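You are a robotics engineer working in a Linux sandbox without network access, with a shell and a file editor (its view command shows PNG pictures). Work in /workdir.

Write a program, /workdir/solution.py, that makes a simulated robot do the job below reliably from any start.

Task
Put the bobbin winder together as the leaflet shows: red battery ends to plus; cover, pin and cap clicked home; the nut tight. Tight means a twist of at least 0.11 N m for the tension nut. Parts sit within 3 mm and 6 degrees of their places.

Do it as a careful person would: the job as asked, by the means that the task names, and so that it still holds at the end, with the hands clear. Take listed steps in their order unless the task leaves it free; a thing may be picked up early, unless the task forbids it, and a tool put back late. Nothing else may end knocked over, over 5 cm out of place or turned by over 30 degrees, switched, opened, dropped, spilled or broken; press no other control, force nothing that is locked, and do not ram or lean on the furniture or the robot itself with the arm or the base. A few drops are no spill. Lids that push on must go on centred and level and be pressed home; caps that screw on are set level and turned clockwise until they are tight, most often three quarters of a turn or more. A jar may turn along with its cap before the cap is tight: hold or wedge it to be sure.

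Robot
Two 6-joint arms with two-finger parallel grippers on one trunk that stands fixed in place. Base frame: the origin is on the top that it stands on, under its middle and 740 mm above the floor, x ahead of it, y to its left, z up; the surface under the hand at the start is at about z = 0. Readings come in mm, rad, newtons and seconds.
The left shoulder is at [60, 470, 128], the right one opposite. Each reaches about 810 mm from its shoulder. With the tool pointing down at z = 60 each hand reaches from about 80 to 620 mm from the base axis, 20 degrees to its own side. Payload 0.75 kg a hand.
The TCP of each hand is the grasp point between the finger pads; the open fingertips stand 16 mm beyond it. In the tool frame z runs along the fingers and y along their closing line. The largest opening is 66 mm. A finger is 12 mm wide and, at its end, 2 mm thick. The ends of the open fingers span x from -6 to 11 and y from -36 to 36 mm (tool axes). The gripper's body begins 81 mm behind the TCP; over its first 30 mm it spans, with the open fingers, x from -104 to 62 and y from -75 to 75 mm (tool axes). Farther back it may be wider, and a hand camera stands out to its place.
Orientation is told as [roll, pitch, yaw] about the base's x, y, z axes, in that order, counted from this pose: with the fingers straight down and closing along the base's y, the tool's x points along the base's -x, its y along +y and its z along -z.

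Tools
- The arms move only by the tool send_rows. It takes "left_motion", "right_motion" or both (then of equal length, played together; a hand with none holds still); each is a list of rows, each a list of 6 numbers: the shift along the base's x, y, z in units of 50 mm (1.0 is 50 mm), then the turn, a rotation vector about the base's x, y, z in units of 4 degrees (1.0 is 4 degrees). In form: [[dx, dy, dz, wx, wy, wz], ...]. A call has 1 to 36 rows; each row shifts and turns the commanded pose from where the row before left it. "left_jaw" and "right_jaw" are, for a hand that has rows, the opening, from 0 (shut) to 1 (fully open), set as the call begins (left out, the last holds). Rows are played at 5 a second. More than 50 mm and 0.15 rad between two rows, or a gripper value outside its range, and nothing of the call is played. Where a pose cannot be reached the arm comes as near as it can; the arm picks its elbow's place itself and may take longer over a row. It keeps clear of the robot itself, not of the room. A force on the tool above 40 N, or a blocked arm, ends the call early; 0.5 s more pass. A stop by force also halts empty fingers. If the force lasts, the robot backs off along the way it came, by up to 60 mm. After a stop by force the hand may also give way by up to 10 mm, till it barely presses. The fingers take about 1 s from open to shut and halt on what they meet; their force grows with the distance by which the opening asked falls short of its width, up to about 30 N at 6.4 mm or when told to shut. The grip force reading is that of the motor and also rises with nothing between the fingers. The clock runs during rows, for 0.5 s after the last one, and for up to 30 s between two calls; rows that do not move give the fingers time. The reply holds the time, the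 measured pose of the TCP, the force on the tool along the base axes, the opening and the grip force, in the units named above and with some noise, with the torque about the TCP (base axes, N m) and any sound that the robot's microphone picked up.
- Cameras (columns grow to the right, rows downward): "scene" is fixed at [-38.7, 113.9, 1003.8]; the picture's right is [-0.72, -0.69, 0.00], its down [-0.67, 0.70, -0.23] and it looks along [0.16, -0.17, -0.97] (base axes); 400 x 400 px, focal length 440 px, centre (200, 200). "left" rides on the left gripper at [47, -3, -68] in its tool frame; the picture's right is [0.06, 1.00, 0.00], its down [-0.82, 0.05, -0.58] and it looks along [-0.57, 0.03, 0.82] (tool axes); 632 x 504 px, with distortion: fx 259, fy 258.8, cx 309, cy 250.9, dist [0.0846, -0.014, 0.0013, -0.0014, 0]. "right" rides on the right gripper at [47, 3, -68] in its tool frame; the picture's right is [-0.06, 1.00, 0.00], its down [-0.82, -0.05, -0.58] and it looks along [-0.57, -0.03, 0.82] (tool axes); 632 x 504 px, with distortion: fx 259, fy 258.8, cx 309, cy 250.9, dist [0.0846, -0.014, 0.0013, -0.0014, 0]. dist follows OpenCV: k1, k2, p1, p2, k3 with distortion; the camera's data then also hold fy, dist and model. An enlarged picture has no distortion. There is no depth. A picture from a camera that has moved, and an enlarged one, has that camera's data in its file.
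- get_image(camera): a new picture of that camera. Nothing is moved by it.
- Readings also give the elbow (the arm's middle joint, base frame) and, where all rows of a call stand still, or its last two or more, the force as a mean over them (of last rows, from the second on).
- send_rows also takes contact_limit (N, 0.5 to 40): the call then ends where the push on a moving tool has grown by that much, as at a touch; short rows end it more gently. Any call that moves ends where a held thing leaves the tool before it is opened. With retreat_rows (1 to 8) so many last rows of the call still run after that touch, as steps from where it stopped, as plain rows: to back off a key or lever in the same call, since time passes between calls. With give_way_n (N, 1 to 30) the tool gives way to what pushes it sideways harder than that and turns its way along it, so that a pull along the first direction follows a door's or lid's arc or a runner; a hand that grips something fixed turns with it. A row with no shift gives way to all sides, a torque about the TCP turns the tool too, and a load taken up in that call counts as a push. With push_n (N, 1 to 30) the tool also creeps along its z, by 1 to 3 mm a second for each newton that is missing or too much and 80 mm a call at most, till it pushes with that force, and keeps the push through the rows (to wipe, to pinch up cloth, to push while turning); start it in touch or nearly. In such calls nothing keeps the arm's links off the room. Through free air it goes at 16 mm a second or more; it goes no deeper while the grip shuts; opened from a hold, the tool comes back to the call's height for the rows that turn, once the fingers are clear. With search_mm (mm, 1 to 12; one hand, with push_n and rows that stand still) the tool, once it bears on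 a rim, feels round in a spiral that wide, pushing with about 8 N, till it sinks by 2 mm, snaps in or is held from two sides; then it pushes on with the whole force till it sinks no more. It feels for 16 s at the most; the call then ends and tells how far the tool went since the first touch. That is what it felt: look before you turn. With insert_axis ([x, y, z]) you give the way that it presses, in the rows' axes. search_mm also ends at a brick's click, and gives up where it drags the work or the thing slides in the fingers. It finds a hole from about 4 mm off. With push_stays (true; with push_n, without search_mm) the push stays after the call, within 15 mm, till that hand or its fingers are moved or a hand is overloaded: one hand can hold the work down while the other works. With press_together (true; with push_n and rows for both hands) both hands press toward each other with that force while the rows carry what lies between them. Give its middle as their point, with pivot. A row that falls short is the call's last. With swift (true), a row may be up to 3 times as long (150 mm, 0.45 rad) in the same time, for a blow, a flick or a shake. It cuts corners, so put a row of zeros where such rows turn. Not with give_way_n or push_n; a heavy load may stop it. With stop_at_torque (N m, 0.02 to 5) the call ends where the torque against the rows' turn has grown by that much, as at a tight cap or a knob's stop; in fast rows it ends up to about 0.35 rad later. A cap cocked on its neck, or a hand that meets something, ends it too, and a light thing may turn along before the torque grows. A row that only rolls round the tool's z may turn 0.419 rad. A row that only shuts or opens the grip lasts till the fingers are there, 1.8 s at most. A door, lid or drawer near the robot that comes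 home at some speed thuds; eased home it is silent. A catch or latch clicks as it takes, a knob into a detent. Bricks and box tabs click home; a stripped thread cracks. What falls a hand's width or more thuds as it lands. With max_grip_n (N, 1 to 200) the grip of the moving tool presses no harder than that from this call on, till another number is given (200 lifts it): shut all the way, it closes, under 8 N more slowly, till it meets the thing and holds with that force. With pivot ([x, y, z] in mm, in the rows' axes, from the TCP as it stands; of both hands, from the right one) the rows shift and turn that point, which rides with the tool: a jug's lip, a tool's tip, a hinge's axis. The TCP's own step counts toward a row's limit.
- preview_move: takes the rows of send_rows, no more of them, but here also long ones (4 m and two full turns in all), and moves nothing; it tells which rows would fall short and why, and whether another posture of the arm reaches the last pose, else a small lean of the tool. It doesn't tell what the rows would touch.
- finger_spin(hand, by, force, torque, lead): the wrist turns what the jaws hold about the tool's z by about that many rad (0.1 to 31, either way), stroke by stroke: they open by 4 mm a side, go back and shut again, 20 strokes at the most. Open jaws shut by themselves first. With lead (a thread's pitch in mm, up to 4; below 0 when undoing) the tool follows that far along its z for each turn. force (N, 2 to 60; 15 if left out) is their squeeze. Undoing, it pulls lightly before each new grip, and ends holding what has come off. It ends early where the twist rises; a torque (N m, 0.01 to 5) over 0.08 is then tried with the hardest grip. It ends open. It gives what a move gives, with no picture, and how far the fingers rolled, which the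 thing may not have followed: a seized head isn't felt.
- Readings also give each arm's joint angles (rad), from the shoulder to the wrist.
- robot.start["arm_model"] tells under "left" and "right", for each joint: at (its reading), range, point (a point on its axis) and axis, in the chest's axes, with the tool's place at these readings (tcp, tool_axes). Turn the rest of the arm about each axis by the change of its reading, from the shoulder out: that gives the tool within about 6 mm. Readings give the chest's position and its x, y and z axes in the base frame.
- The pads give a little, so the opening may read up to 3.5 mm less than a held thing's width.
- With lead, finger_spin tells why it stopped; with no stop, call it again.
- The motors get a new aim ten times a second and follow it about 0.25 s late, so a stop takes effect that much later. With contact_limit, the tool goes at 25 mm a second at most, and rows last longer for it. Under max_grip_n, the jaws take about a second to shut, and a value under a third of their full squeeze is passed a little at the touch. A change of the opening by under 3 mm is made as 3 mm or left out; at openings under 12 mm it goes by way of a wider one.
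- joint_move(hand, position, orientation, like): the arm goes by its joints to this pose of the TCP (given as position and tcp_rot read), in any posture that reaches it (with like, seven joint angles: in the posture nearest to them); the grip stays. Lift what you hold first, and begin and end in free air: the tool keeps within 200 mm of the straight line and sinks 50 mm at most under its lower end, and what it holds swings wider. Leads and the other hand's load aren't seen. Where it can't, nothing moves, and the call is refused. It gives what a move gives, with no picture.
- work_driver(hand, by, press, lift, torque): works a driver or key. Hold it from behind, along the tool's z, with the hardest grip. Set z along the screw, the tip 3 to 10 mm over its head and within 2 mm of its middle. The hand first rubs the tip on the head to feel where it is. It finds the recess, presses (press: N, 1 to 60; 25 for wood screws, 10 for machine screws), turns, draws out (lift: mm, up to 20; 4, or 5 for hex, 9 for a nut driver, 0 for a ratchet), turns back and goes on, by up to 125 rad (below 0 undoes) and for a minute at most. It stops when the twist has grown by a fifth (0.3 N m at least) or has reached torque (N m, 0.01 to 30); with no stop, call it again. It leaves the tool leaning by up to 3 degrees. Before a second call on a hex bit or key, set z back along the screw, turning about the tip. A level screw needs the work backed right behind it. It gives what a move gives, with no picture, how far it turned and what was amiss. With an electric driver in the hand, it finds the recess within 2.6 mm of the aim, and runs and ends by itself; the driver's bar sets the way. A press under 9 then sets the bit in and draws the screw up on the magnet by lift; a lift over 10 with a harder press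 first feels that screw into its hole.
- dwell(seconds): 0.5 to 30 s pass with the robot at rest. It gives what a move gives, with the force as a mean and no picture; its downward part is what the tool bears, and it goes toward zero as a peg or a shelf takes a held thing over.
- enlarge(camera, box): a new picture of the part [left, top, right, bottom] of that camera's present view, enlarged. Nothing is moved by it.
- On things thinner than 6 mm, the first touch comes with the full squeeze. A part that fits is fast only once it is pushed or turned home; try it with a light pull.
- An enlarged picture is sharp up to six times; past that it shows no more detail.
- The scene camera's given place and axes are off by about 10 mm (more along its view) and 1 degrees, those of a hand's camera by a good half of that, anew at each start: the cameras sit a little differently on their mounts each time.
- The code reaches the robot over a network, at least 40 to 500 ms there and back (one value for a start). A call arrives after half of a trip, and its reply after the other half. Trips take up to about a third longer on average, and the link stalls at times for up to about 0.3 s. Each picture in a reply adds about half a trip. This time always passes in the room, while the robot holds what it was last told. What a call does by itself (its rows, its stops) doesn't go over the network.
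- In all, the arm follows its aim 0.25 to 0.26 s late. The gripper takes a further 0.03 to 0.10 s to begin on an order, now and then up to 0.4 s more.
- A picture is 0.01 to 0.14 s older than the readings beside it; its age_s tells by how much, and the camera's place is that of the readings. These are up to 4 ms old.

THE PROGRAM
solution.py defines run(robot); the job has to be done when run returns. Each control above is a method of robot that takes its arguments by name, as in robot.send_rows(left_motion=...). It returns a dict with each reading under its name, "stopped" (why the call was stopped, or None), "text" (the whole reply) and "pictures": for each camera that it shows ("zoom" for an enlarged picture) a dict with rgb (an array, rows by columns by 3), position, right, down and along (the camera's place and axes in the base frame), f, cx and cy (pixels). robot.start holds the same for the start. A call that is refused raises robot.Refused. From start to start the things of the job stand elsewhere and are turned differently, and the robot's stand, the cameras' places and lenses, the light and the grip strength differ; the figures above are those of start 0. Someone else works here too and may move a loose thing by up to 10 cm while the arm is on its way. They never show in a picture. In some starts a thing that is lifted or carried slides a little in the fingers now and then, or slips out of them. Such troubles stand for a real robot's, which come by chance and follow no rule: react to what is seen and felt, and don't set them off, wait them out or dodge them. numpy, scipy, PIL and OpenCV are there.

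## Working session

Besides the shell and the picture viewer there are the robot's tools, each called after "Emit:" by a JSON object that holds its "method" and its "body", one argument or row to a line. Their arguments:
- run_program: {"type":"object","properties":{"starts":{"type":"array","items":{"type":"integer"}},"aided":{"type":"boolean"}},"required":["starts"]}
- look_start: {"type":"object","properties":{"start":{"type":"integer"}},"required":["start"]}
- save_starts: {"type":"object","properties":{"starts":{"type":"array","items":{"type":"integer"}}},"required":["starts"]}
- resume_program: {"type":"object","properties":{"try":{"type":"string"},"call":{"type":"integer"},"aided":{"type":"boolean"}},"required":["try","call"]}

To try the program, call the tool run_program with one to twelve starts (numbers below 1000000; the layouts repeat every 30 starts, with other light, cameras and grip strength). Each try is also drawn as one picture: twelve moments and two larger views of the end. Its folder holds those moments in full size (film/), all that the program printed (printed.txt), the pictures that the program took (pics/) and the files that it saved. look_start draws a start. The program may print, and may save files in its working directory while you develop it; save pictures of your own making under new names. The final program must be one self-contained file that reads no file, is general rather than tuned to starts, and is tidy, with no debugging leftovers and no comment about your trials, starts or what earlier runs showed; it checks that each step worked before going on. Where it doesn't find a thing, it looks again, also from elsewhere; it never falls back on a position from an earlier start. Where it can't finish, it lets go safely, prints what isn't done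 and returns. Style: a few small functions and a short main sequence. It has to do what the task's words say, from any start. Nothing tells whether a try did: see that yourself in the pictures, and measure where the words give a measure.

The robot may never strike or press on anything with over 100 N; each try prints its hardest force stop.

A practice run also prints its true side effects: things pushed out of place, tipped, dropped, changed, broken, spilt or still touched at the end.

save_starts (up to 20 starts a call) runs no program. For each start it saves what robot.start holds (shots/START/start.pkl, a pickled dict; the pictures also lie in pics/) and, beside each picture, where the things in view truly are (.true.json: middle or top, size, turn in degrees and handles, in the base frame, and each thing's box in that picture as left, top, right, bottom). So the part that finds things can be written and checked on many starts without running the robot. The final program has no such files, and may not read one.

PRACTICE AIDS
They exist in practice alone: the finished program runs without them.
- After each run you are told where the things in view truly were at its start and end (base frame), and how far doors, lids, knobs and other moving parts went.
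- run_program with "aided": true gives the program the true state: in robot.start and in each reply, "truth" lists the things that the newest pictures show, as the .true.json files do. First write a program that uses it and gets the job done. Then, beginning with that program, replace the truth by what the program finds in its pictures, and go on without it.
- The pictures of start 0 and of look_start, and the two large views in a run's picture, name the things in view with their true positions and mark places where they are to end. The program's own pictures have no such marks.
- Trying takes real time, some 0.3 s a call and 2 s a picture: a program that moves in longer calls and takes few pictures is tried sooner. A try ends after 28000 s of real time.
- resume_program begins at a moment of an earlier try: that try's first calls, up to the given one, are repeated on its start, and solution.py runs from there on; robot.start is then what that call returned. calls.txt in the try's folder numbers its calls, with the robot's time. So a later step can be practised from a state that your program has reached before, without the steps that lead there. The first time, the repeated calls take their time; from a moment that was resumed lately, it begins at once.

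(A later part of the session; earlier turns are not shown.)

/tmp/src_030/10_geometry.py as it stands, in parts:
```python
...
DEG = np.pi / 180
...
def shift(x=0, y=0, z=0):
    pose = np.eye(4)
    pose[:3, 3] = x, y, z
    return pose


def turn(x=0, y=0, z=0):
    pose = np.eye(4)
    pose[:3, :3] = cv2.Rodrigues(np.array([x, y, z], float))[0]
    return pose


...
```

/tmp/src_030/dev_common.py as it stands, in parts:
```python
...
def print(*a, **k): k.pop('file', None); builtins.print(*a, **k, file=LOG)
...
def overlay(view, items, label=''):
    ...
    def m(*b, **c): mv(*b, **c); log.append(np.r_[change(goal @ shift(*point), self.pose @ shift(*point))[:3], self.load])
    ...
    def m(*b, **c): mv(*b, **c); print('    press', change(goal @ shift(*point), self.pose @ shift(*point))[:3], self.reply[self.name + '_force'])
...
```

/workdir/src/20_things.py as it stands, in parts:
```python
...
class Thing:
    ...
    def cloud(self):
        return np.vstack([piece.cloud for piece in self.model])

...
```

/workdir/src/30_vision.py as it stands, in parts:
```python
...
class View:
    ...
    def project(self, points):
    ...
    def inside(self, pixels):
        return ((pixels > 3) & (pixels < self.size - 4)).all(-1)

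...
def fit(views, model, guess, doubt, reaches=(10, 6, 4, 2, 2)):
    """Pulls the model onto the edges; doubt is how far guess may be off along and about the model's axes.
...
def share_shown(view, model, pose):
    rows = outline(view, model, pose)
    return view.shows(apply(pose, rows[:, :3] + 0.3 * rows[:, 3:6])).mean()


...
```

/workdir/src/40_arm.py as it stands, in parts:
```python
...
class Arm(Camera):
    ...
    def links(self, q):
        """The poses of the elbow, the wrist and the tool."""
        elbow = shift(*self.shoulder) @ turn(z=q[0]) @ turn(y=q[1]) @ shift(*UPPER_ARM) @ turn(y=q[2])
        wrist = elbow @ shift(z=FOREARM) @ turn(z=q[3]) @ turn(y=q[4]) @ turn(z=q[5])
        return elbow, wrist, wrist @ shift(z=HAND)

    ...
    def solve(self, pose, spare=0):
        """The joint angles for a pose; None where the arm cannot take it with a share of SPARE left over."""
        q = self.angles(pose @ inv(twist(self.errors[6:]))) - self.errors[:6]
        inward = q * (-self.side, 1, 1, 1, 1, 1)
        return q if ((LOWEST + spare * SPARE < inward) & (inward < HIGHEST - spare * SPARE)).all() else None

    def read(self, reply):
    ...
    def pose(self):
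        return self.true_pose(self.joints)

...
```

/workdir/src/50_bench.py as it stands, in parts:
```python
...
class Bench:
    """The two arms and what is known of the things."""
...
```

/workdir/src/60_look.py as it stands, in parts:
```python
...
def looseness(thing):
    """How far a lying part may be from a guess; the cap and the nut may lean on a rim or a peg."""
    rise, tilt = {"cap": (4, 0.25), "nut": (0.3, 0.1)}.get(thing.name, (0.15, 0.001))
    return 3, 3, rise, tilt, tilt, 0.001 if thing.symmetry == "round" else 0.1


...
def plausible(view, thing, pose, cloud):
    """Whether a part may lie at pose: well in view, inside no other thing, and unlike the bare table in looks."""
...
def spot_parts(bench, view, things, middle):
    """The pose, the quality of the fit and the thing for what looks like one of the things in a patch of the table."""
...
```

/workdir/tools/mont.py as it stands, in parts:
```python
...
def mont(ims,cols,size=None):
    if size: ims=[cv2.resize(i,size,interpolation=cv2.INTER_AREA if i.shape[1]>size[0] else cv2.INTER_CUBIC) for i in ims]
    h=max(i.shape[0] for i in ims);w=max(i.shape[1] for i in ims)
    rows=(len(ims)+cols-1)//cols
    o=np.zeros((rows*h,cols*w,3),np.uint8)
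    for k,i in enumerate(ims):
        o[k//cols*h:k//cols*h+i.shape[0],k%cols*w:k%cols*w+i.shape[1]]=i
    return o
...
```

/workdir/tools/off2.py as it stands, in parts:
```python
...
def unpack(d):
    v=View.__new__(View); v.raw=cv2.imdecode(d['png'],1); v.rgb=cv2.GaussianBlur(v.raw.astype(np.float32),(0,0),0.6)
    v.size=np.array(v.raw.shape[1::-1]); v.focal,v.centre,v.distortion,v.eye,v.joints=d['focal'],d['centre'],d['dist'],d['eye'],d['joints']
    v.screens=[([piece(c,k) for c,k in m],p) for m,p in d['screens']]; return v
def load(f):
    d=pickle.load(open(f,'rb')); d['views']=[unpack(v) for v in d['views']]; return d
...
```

```bash
cd /workdir && awk '/advance cover/{f=1} /install cover/{f=0} f' runs/031_start86/log.txt | cut -c1-250 | head -70
```

```text
-- advance cover call 438 t=616
SETBACK not found: cover
Trying again: not found: cover.
  [050] measure s cover q=0.10 s=1.0 at (243.5,-209.3,8) tilt 0.0 d=(15.8,-2.2,0,0,0,-0.2)
  [051] measure s pin q=0.75 s=0.8 at (402,-237.4,8) tilt 0.0 d=(0.3,-0.1,0,0,0,0)
  [052] measure s rest q=0.93 s=1.0 at (397.4,-102.5,15) tilt 0.0 d=(0.3,0.9,0,0,0,0)
  [053] measure s cap q=0.10 s=1.0 at (392.4,-36.4,13.5) tilt 12.7 d=(-0.9,-1.4,-1.5,10.9,-6.5,0)
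  [054] measure s first disc q=0.84 s=1.0 at (329.4,-40,16) tilt 0.0 d=(0.1,0.4,0,0,0,0)
  [055] measure s second disc q=0.80 s=1.0 at (331.4,-90,16) tilt 0.0 d=(0.2,0.4,0,0,0,0)
  [056] measure s spring q=0.15 s=1.0 at (330.4,-134.1,8) tilt 0.0 d=(-5.9,-2.4,0,0,0,0)
  [057] measure s nut q=0.23 s=1.0 at (330.2,-186.9,8) tilt 1.1 d=(-3.1,-4.8,0,1,0.5,0)
  [058] measure s bobbin q=0.95 s=1.0 at (337.4,-240.3,14) tilt 0.0 d=(0.6,0.3,0,0,0,0)
  [059] measure s nut q=0.85 s=1.0 at (262.1,-134.7,8) tilt 1.3 d=(0.6,0.4,0,-0.1,-1.2,0)
  [060] measure s cap q=0.99 s=1.0 at (390.7,137.2,7.8) tilt 2.3 d=(0.3,0.1,0.2,-0.3,-0.4,0)
  [061] measure s spool q=0.80 s=1.0 at (413.8,51.1,0) tilt 0.0 d=(0.3,0,0,0,0,0)
  [062] measure s spring q=0.80 s=1.0 at (326.7,-198.4,8) tilt 0.0 d=(1.7,-0.8,0,0,0,0)
search_small scene [('cover', None), ('pin', [402.0, -237.0, 8.0]), ('rest', [397.0, -103.0, 15.0]), ('spool', [414.0, 51.0, -0.0]), ('cap', [391.0, 137.0, 8.0]), ('first disc', [329.0, -40.0, 16.0]), ('second disc', [331.0, -90.0, 16.0]), ('spring',
  [063] measure r cover q=0.05 s=0.9 at (246,-210.7,8) tilt 0.0 d=(17.2,0.2,0,0,0,0)
  [064] measure r cover q=1.00 s=0.6 at (30.7,-149.2,0.1) tilt 0.0 d=(-17.3,-0.1,0.1,0,0,0)
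search_small right [('cover', [31.0, -149.0, 0.0])] t=680 cpu=349 call=490
-- advance cover call 492 t=701
take relay left spool 1.6 lean 0 t=701 cpu=361
  [065] measure l spool q=0.51 s=1.0 at (412.6,50.7,0) tilt 0.0 d=(-1.3,-0.4,0,0,0,0)
    lower l (0.1,0.3,24.1|2) (0.3,-0.7,2.0|2) (-0.2,0.2,-1.0|3)
    width 36.7 37 24.4
-- advance cover call 502 t=731
    width 36.7 37 24.3
  [066] measure_held l spool q=0.73 s=1.0 at (349.7,290.7,41.5) tilt 0.7 d=(0,0.3,2,0.4,-0.5,-0.1)
    lower l (0.4,-1.1,12.5|2) (-0.4,-0.5,4.9|3) (0.0,0.8,1.6|2) (-0.1,0.9,1.1|11)
set_down left  t=750 cpu=363 call=512
-- advance cover call 512 t=750
take relay right cover 20.4 lean 45 t=750 cpu=367
  [067] measure r cover q=0.87 s=0.8 at (30.6,-144.5,0.8) tilt 0.0 d=(4.7,-0.3,0.7,0,0,0.1)
    lower r (0.2,0.3,17.4|3) (-0.4,0.6,3.2|3) (-0.3,0.6,0.5|3)
    width 28.1 28.6 23.8
-- advance cover call 523 t=774
    width 27.8 28.6 24.1
  [068] measure_held r cover q=0.58 s=0.7 at (377.3,68.6,38.5) tilt 0.5 d=(-3.3,0,0,-0.3,-0.3,-0.4)
    lower r (-0.4,-1.0,10.7|2) (-0.1,-0.6,1.9|2) (-0.0,-0.2,1.8|5) (-0.3,0.1,1.8|5) (0.4,0.8,1.9|6)
set_down right  t=798 cpu=369 call=535
-- advance cover call 535 t=798
take fit left cover 3.5 lean 0 t=798 cpu=369
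  [069] measure l cover q=0.73 s=0.8 at (376.2,70.7,0.1) tilt 0.0 d=(-2.7,-0.5,0.1,0,0,-0.6)
    lower l (0.2,0.0,17.8|3) (0.7,-0.3,3.4|3) (-0.0,-0.0,0.2|2)
    width 27.8 28.6 24.8
-- advance cover call 546 t=819
    width 27.8 28.6 24.3
  [070] measure_held l cover q=0.81 s=0.7 at (277.4,126.8,90.5) tilt 0.4 d=(0,0,0,0,0,0)
  [071] measure_body l  q=0.86 s=0.0 at (236.6,164,0.8) tilt 0.5 d=(-0.6,0.3,0.2,0.3,-0.3,0)
    lower l (0.3,0.2,18.0|2) (0.2,0.1,14.9|2) (0.4,0.5,13.3|2) (0.0,0.7,12.7|3) (-0.2,0.7,11.2|3) (-0.4,0.8,9.7|2) (-0.2,0.9,7.2|2) (-0.2,0.8,5.2|3) (-0.3,1.4,1.9|2) (0.1,1.0,1.4|8) (0.2,0.9,1.2|10)
    press [-0.11  1.32  0.25] [1.5, -0.4, 16.0]
    ! l 858 575 ['heard: snap']
    press [ 0.23  1.82 -0.64] [-1.8, 5.2, 25.1]
  [072] measure l cover q=0.89 s=0.8 at (277.8,129,37.2) tilt 0.5 d=(-0.4,-0.4,0,0,0,-0.1)
```

```bash
cd /workdir && cat > /tmp/off3.py <<'E'
exec(open('/workdir/tools/off2.py').read())
import time
def restore(bench, path):
    s = pickle.load(open(path, 'rb')); bench.scene.plain.eye = s['eye']; vars(bench).update(s['extra'])
    for n, (p, seat) in s['things'].items(): bench.things[n].pose, bench.things[n].seat = p, seat
    for a, v in zip((bench.left, bench.right), s['arms']):
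        a.errors, a.mount, a.told_mount, a.aim, a.joints, h, a.grip, a.tries = v; a.held = h and bench.things[h]
def bench_at(path):
    class R: start=pickle.load(open('/workdir/shots/26/start.pkl','rb')); Refused=KeyError
    b=Bench(R); restore(b,'/workdir/runs/'+path+'.pkl'); return b
def show(th,p):
    if p is None or p.approach is None: return None
    T=th.pose@p.approach; return p.arm.name,round(p.cost,1),T[:3,3].round(),T[:3,2],round(p.opening),p.arm.solve(T)
E
cp /tmp/off3.py tools/off3.py
cat > /tmp/p5.py <<'E'
exec(open('/workdir/tools/off3.py').read())
b=bench_at('031_start76/s0453'); a=b.right
d=pickle.load(open('/workdir/runs/031_start76/f068.pkl','rb')); T=d['tool']; print(T[:3,3],T[:3,2])
for h in range(0,160,15):
    q=a.solve(shift(z=h)@T)
    if q is None: print(h,None); continue
    e=a.links(q+a.errors[:6])[0]; corner=(shift(*a.shoulder)@turn(z=q[0])@turn(y=q[1])@shift(z=300))[:3,3]
    print(h,q,'elbow',e[:3,3].round(),'corner',corner.round())
c=b.things['cap']
E
python /tmp/p5.py; grep -l "leant" runs/*/log.txt runs/*/printed.txt 2>/dev/null; awk '/advance cap/{f=1} f' runs/031_start76/log.txt | cut -c1-250 | sed -n '17,40p'
```

```text
[  28.86 -171.25   57.85] [-0.5   0.5  -0.71]
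0 [ 1.25 -0.13  2.58  1.19  0.69 -2.08] elbow [  66. -451.  433.] corner [  48. -506.  426.]
15 [ 1.25 -0.18  2.56  1.12  0.72 -1.98] elbow [  61. -466.  434.] corner [  43. -520.  423.]
30 [ 1.25 -0.23  2.54  1.05  0.75 -1.89] elbow [  57. -480.  434.] corner [  39. -534.  420.]
45 [ 1.25 -0.27  2.51  0.99  0.78 -1.8 ] elbow [  52. -493.  433.] corner [  35. -546.  417.]
60 [ 1.25 -0.31  2.49  0.94  0.82 -1.72] elbow [  49. -504.  432.] corner [  31. -557.  414.]
75 [ 1.25 -0.34  2.45  0.89  0.86 -1.65] elbow [  45. -514.  430.] corner [  28. -566.  410.]
90 [ 1.25 -0.37  2.42  0.86  0.89 -1.59] elbow [  43. -523.  429.] corner [  26. -574.  407.]
105 [ 1.25 -0.4   2.39  0.82  0.93 -1.53] elbow [  40. -530.  427.] corner [  23. -581.  404.]
120 [ 1.25 -0.42  2.35  0.79  0.97 -1.48] elbow [  38. -536.  426.] corner [  21. -587.  402.]
135 [ 1.25 -0.44  2.31  0.76  1.01 -1.43] elbow [  36. -542.  424.] corner [  20. -592.  399.]
150 [ 1.25 -0.46  2.27  0.74  1.05 -1.38] elbow [  35. -546.  423.] corner [  19. -595.  397.]
runs/031_start76/log.txt
runs/008_start24/printed.txt
  [069] measure s cap q=0.08 s=1.0 at (275.6,-33.9,14) tilt 9.2 d=(-0.4,-1.4,-1,7.5,-5.2,0)
  [070] measure s cap q=0.96 s=1.0 at (-24.6,-93.8,9.3) tilt 0.2 d=(0,0.4,0.9,1.6,-0.1,0)
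search_small scene [('cap', [-25.0, -94.0, 9.0])] t=806 cpu=110 call=485
-- advance cap call 485 t=806
SETBACK the cap cannot be gripped where it seems to be
Trying again: the cap cannot be gripped where it seems to be.
    ! r 822 486 ['hardest press of base, trunk or arm so far: 47 N']
    ! r 823 487 ['hardest press of base, trunk or arm so far: 47 N']
  [071] measure r cap q=0.12 s=1.0 at (273.4,-29.3,16.6) tilt 1.7 d=(-5.2,-3.2,1.6,-1.2,-1.3,0)
  [072] measure r cap q=0.78 s=1.0 at (-23.5,-95.3,0.3) tilt 1.5 d=(-0.7,0.2,-0.5,0.4,0.4,0)
search_small right [('cap', [-24.0, -95.0, 0.0])] t=823 cpu=115 call=505
    ! r 836 506 ['hardest press of base, trunk or arm so far: 47 N']
    ! r 837 507 ['hardest press of base, trunk or arm so far: 47 N']
-- advance cap call 507 t=837
SETBACK the cap cannot be gripped where it seems to be
Trying again: the cap cannot be gripped where it seems to be.
  [073] measure s cap q=0.07 s=1.0 at (275.7,-34,14.1) tilt 9.0 d=(-0.4,-1.2,-0.9,7.5,-5,0)
  [074] measure s cap q=0.96 s=1.0 at (-24.6,-93.8,9.3) tilt 0.2 d=(0,0.4,1.2,1.1,-1,0)
search_small scene [('cap', [-25.0, -94.0, 9.0])] t=837 cpu=122 call=529
-- advance cap call 529 t=837
SETBACK the cap cannot be gripped where it seems to be
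Trying again: the cap cannot be gripped where it seems to be.
  [075] measure s cap q=0.07 s=1.0 at (275.7,-34,14.1) tilt 9.0 d=(-0.4,-1.2,-0.9,7.4,-5,0)
  [076] measure s cap q=0.95 s=1.0 at (-24.6,-93.8,9.4) tilt 0.2 d=(0,0.3,0.8,1.2,-0.7,0)
```

View /workdir/runs/031_start76/film.png

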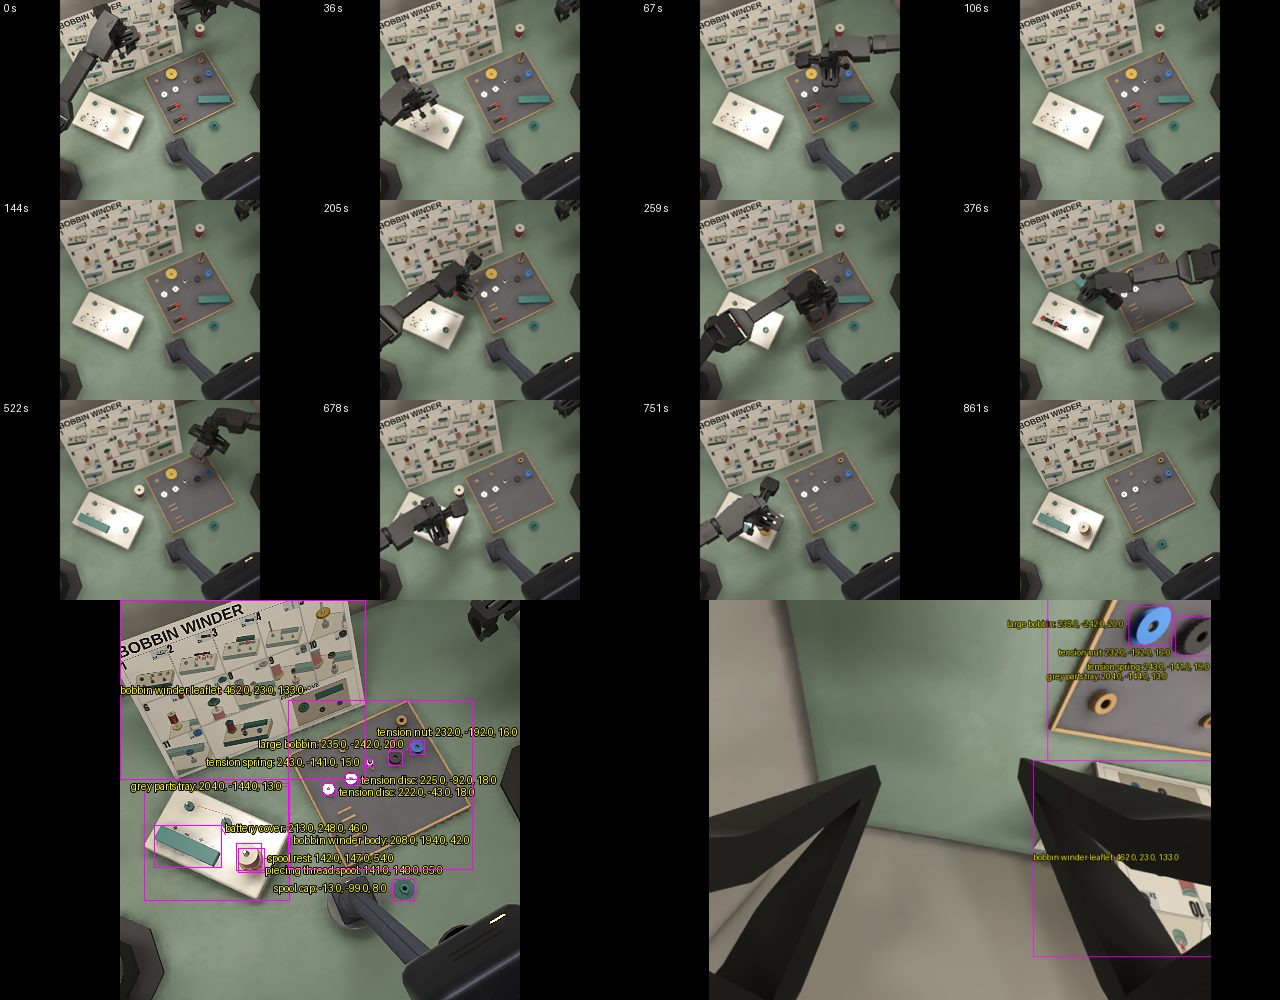

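```bash
cd /workdir && sed -n '252,275p' runs/031_start72/log.txt | cut -c1-220; echo; grep -n "search_small\|measure . cover" runs/031_start86/log.txt | cut -c1-150 | head -30; ls runs/031_start86/t*.pkl | wc -l;  ls runs/031_start72/t*.pkl | wc -l
```

```text
  [101] measure s bobbin q=0.77 s=1.0 at (267.8,-244.8,14) tilt 0.0 d=(0.2,0.6,0,0,0,0)
  [102] measure s nut q=0.25 s=1.0 at (215.9,-266.3,8) tilt 1.2 d=(4.6,-0.2,-0.1,1.1,-0.2,0)
search_small scene [('nut', None), ('bobbin', [268.0, -245.0, 14.0])] t=1211 cpu=135 call=892
  [103] measure r nut q=0.06 s=0.9 at (268.1,-194.3,8) tilt 0.3 d=(-0.3,0.1,0,0,-0.3,0)
search_small right [('nut', None)] t=1232 cpu=137 call=910
search_small right [('nut', None)] t=1243 cpu=138 call=921
search_small right [('nut', None)] t=1256 cpu=139 call=929
search_small right [('nut', None)] t=1263 cpu=140 call=940
  [104] measure l nut q=0.08 s=1.0 at (263.6,-197.5,8) tilt 1.5 d=(3,-4.5,0,-0.8,-1.3,0)
  [105] measure l nut q=0.59 s=1.0 at (226.4,-259,8.1) tilt 7.6 d=(-0.5,0,0,-1.4,2.1,0)
search_small left [('nut', [226.0, -259.0, 8.0])] t=1276 cpu=142 call=965
-- advance nut call 967 t=1288
take relay right nut 3.4 lean 8 t=1288 cpu=145
  [106] measure r nut q=0.69 s=1.0 at (230.5,-257.7,8.1) tilt 1.3 d=(4.1,1.3,0.4,6.5,-1.8,0)
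    lower r (0.2,1.0,14.6|3) (-0.4,-0.2,2.5|2) (0.2,0.4,0.4|2)
    width 25.7 26.6 21.8
-- advance nut call 977 t=1310
    width 25.7 26.6 21.8
  [107] measure_held r nut q=0.83 s=1.0 at (301.1,36.3,40.4) tilt 0.5 d=(0.6,-0.1,1.9,0,0.1,0)
    lower r (-0.7,-0.6,10.0|2) (0.1,0.9,3.7|2) (0.4,0.8,2.8|13)
set_down right  t=1327 cpu=146 call=986
-- advance nut call 986 t=1327
take fit left nut 1.9 lean 0 t=1327 cpu=146
  [108] measure l nut q=0.71 s=1.0 at (300.9,34.8,0.2) tilt 7.0 d=(-2.3,0.9,0.2,1.9,6.8,0)

23:  [019] measure s cover q=0.10 s=1.0 at (249.9,-209,8) tilt 0.0 d=(15.8,4.1,0,0,0,-0.2)
36:search_small scene [('first battery', [270.0, -52.0, 8.0]), ('second battery', [214.0, -54.0, 8.0]), ('cover', None), ('pin', [402.0, -237.0, 8.0])
37:  [032] measure r cover q=0.04 s=0.9 at (245.8,-210.6,8) tilt 0.0 d=(17.2,0,0,0,0,-0.2)
38:search_small right [('cover', None)] t=165 cpu=84 call=109
39:search_small right [('cover', None)] t=189 cpu=93 call=119
40:search_small right [('cover', None)] t=209 cpu=100 call=128
41:search_small right [('cover', None)] t=221 cpu=110 call=140
42:  [033] measure l cover q=0.12 s=1.0 at (240.5,-175.1,8) tilt 0.0 d=(-18.6,-3.8,0,0,0,0.1)
43:  [034] measure l cover q=0.23 s=0.7 at (332.4,32.8,0) tilt 0.0 d=(1,0.1,0,0,0,-0.2)
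44:search_small left [('cover', None)] t=242 cpu=130 call=165
45:search_small left [('cover', None)] t=270 cpu=140 call=176
46:search_small left [('cover', None)] t=287 cpu=150 call=187
47:search_small left [('cover', None)] t=308 cpu=154 call=194
48:  [035] measure s cover q=0.10 s=1.0 at (240.8,-209.4,8) tilt 0.0 d=(15.8,-5,0,0,0,-0.3)
49:search_small scene [('cover', None)] t=316 cpu=176 call=217
74:  [044] measure s cover q=0.10 s=1.0 at (250.1,-209.1,8) tilt 0.0 d=(15.8,4.3,0,0,0,-0.2)
75:search_small scene [('cover', None)] t=445 cpu=201 call=311
76:  [045] measure r cover q=0.03 s=0.9 at (245.8,-210.8,8) tilt 0.0 d=(17.4,0,0,0,0,0.2)
77:search_small right [('cover', None)] t=473 cpu=216 call=329
78:search_small right [('cover', None)] t=495 cpu=225 call=339
79:search_small right [('cover', None)] t=514 cpu=231 call=348
80:search_small right [('cover', None)] t=525 cpu=241 call=360
81:  [046] measure l cover q=0.12 s=1.0 at (248.9,-174.7,8) tilt 0.0 d=(-18.6,4.5,0,0,0,0.2)
82:  [047] measure l cover q=0.29 s=0.7 at (337.4,33.2,0) tilt 0.0 d=(2.4,0.3,0,0,0,-0.1)
83:  [048] measure l cover q=0.26 s=0.6 at (346,33.7,0) tilt 0.0 d=(14,0.4,0,0,0,-0.2)
84:search_small left [('cover', None)] t=546 cpu=261 call=386
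85:search_small left [('cover', None)] t=574 cpu=270 call=397
86:search_small left [('cover', None)] t=589 cpu=279 call=408
87:search_small left [('cover', None)] t=609 cpu=283 call=415
88:  [049] measure s cover q=0.10 s=1.0 at (246.2,-209.2,8) tilt 0.0 d=(15.8,0.4,0,0,0,-0.3)
277
282
```

```bash
cd /workdir && cat > /tmp/p6.py <<'E'
exec(open('/workdir/tools/off3.py').read())
b=bench_at('031_start86/s0438'); ims=[]
for run,name,pos,yaw in (('031_start86','cover',(32,-150,0),95),('031_start72','nut',(228,-258,8),0)):
    th=b.things[name]; P=shift(*pos)@turn(z=yaw*DEG); seen=set()
    for f in sorted(glob.glob(f'/workdir/runs/{run}/t*.pkl')):
        d=pickle.load(open(f,'rb'))
        if d['around'] is None or dict(d['marks'])[name] is not None: continue
        mid=d['around'].mean(0)
        if np.abs(mid[:2]-pos[:2]).max()>93: continue
        if name=='nut' and int(f[-7:-4])<60: continue
        v=unpack(d['view']); key=tuple(v.eye[:3,3].round(-1))
        if key in seen or not v.inside(v.project(P[:3,3])): continue
        seen.add(key)
        for k,p in d['marks']: b.things[k].pose=p
        p,q,_=fit([v],th.model,P,looseness(th),(8,5,3,2))
        found=[(pp[:2,3].round().tolist(),round(float(qq),2)) for pp,qq,t in spot_parts(b,v,[th],mid*(1,1,0))]
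        print(f[-8:-4],d['cam'],'q',round(q,2),'shown',round(share_shown(v,th.model,p),2),'plaus',plausible(v,th,p,b.cloud()),found)
        ims.append(cv2.resize(overlay(v,[(th.model,p,(255,0,255))],f[-8:-4]),(380,320)))
cv2.imwrite('/tmp/m.png',mont(ims[:16],4))
E
python /tmp/p6.py
```

```text
t004 scene q 0.9 shown 0.31 plaus False []
t023 right q 1.0 shown 0.52 plaus False []
t038 right q 1.0 shown 0.68 plaus False []
t063 left q 0 shown 0.0 plaus False []
t091 left q 1.0 shown 0.56 plaus False [([18.0, -149.0], 0.17), ([12.0, -147.0], 0.12)]
t143 right q 1.0 shown 0.51 plaus False []
t263 right q 1.0 shown 0.62 plaus False [([29.0, -132.0], 0.69), ([28.0, -117.0], 0.61), ([28.0, -120.0], 0.63)]
t066 left q 0.14 shown 1.0 plaus True [([226.0, -194.0], 0.76), ([224.0, -185.0], 0.42), ([260.0, -228.0], 0.3), ([223.0, -172.0], 0.2)]
t086 scene q 0.7 shown 1.0 plaus True [([223.0, -266.0], 0.35), ([213.0, -266.0], 0.31), ([117.0, -273.0], 0.22), ([213.0, -275.0], 0.21)]
t103 right q 0.94 shown 0.51 plaus False [([233.0, -250.0], 0.19), ([266.0, -148.0], 0.14), ([274.0, -273.0], 0.07)]
t177 left q 0 shown 0.15 plaus False []
t269 left q 0.77 shown 1.0 plaus True [([227.0, -259.0], 0.76), ([227.0, -249.0], 0.44), ([261.0, -228.0], 0.3), ([209.0, -244.0], 0.34)]
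```

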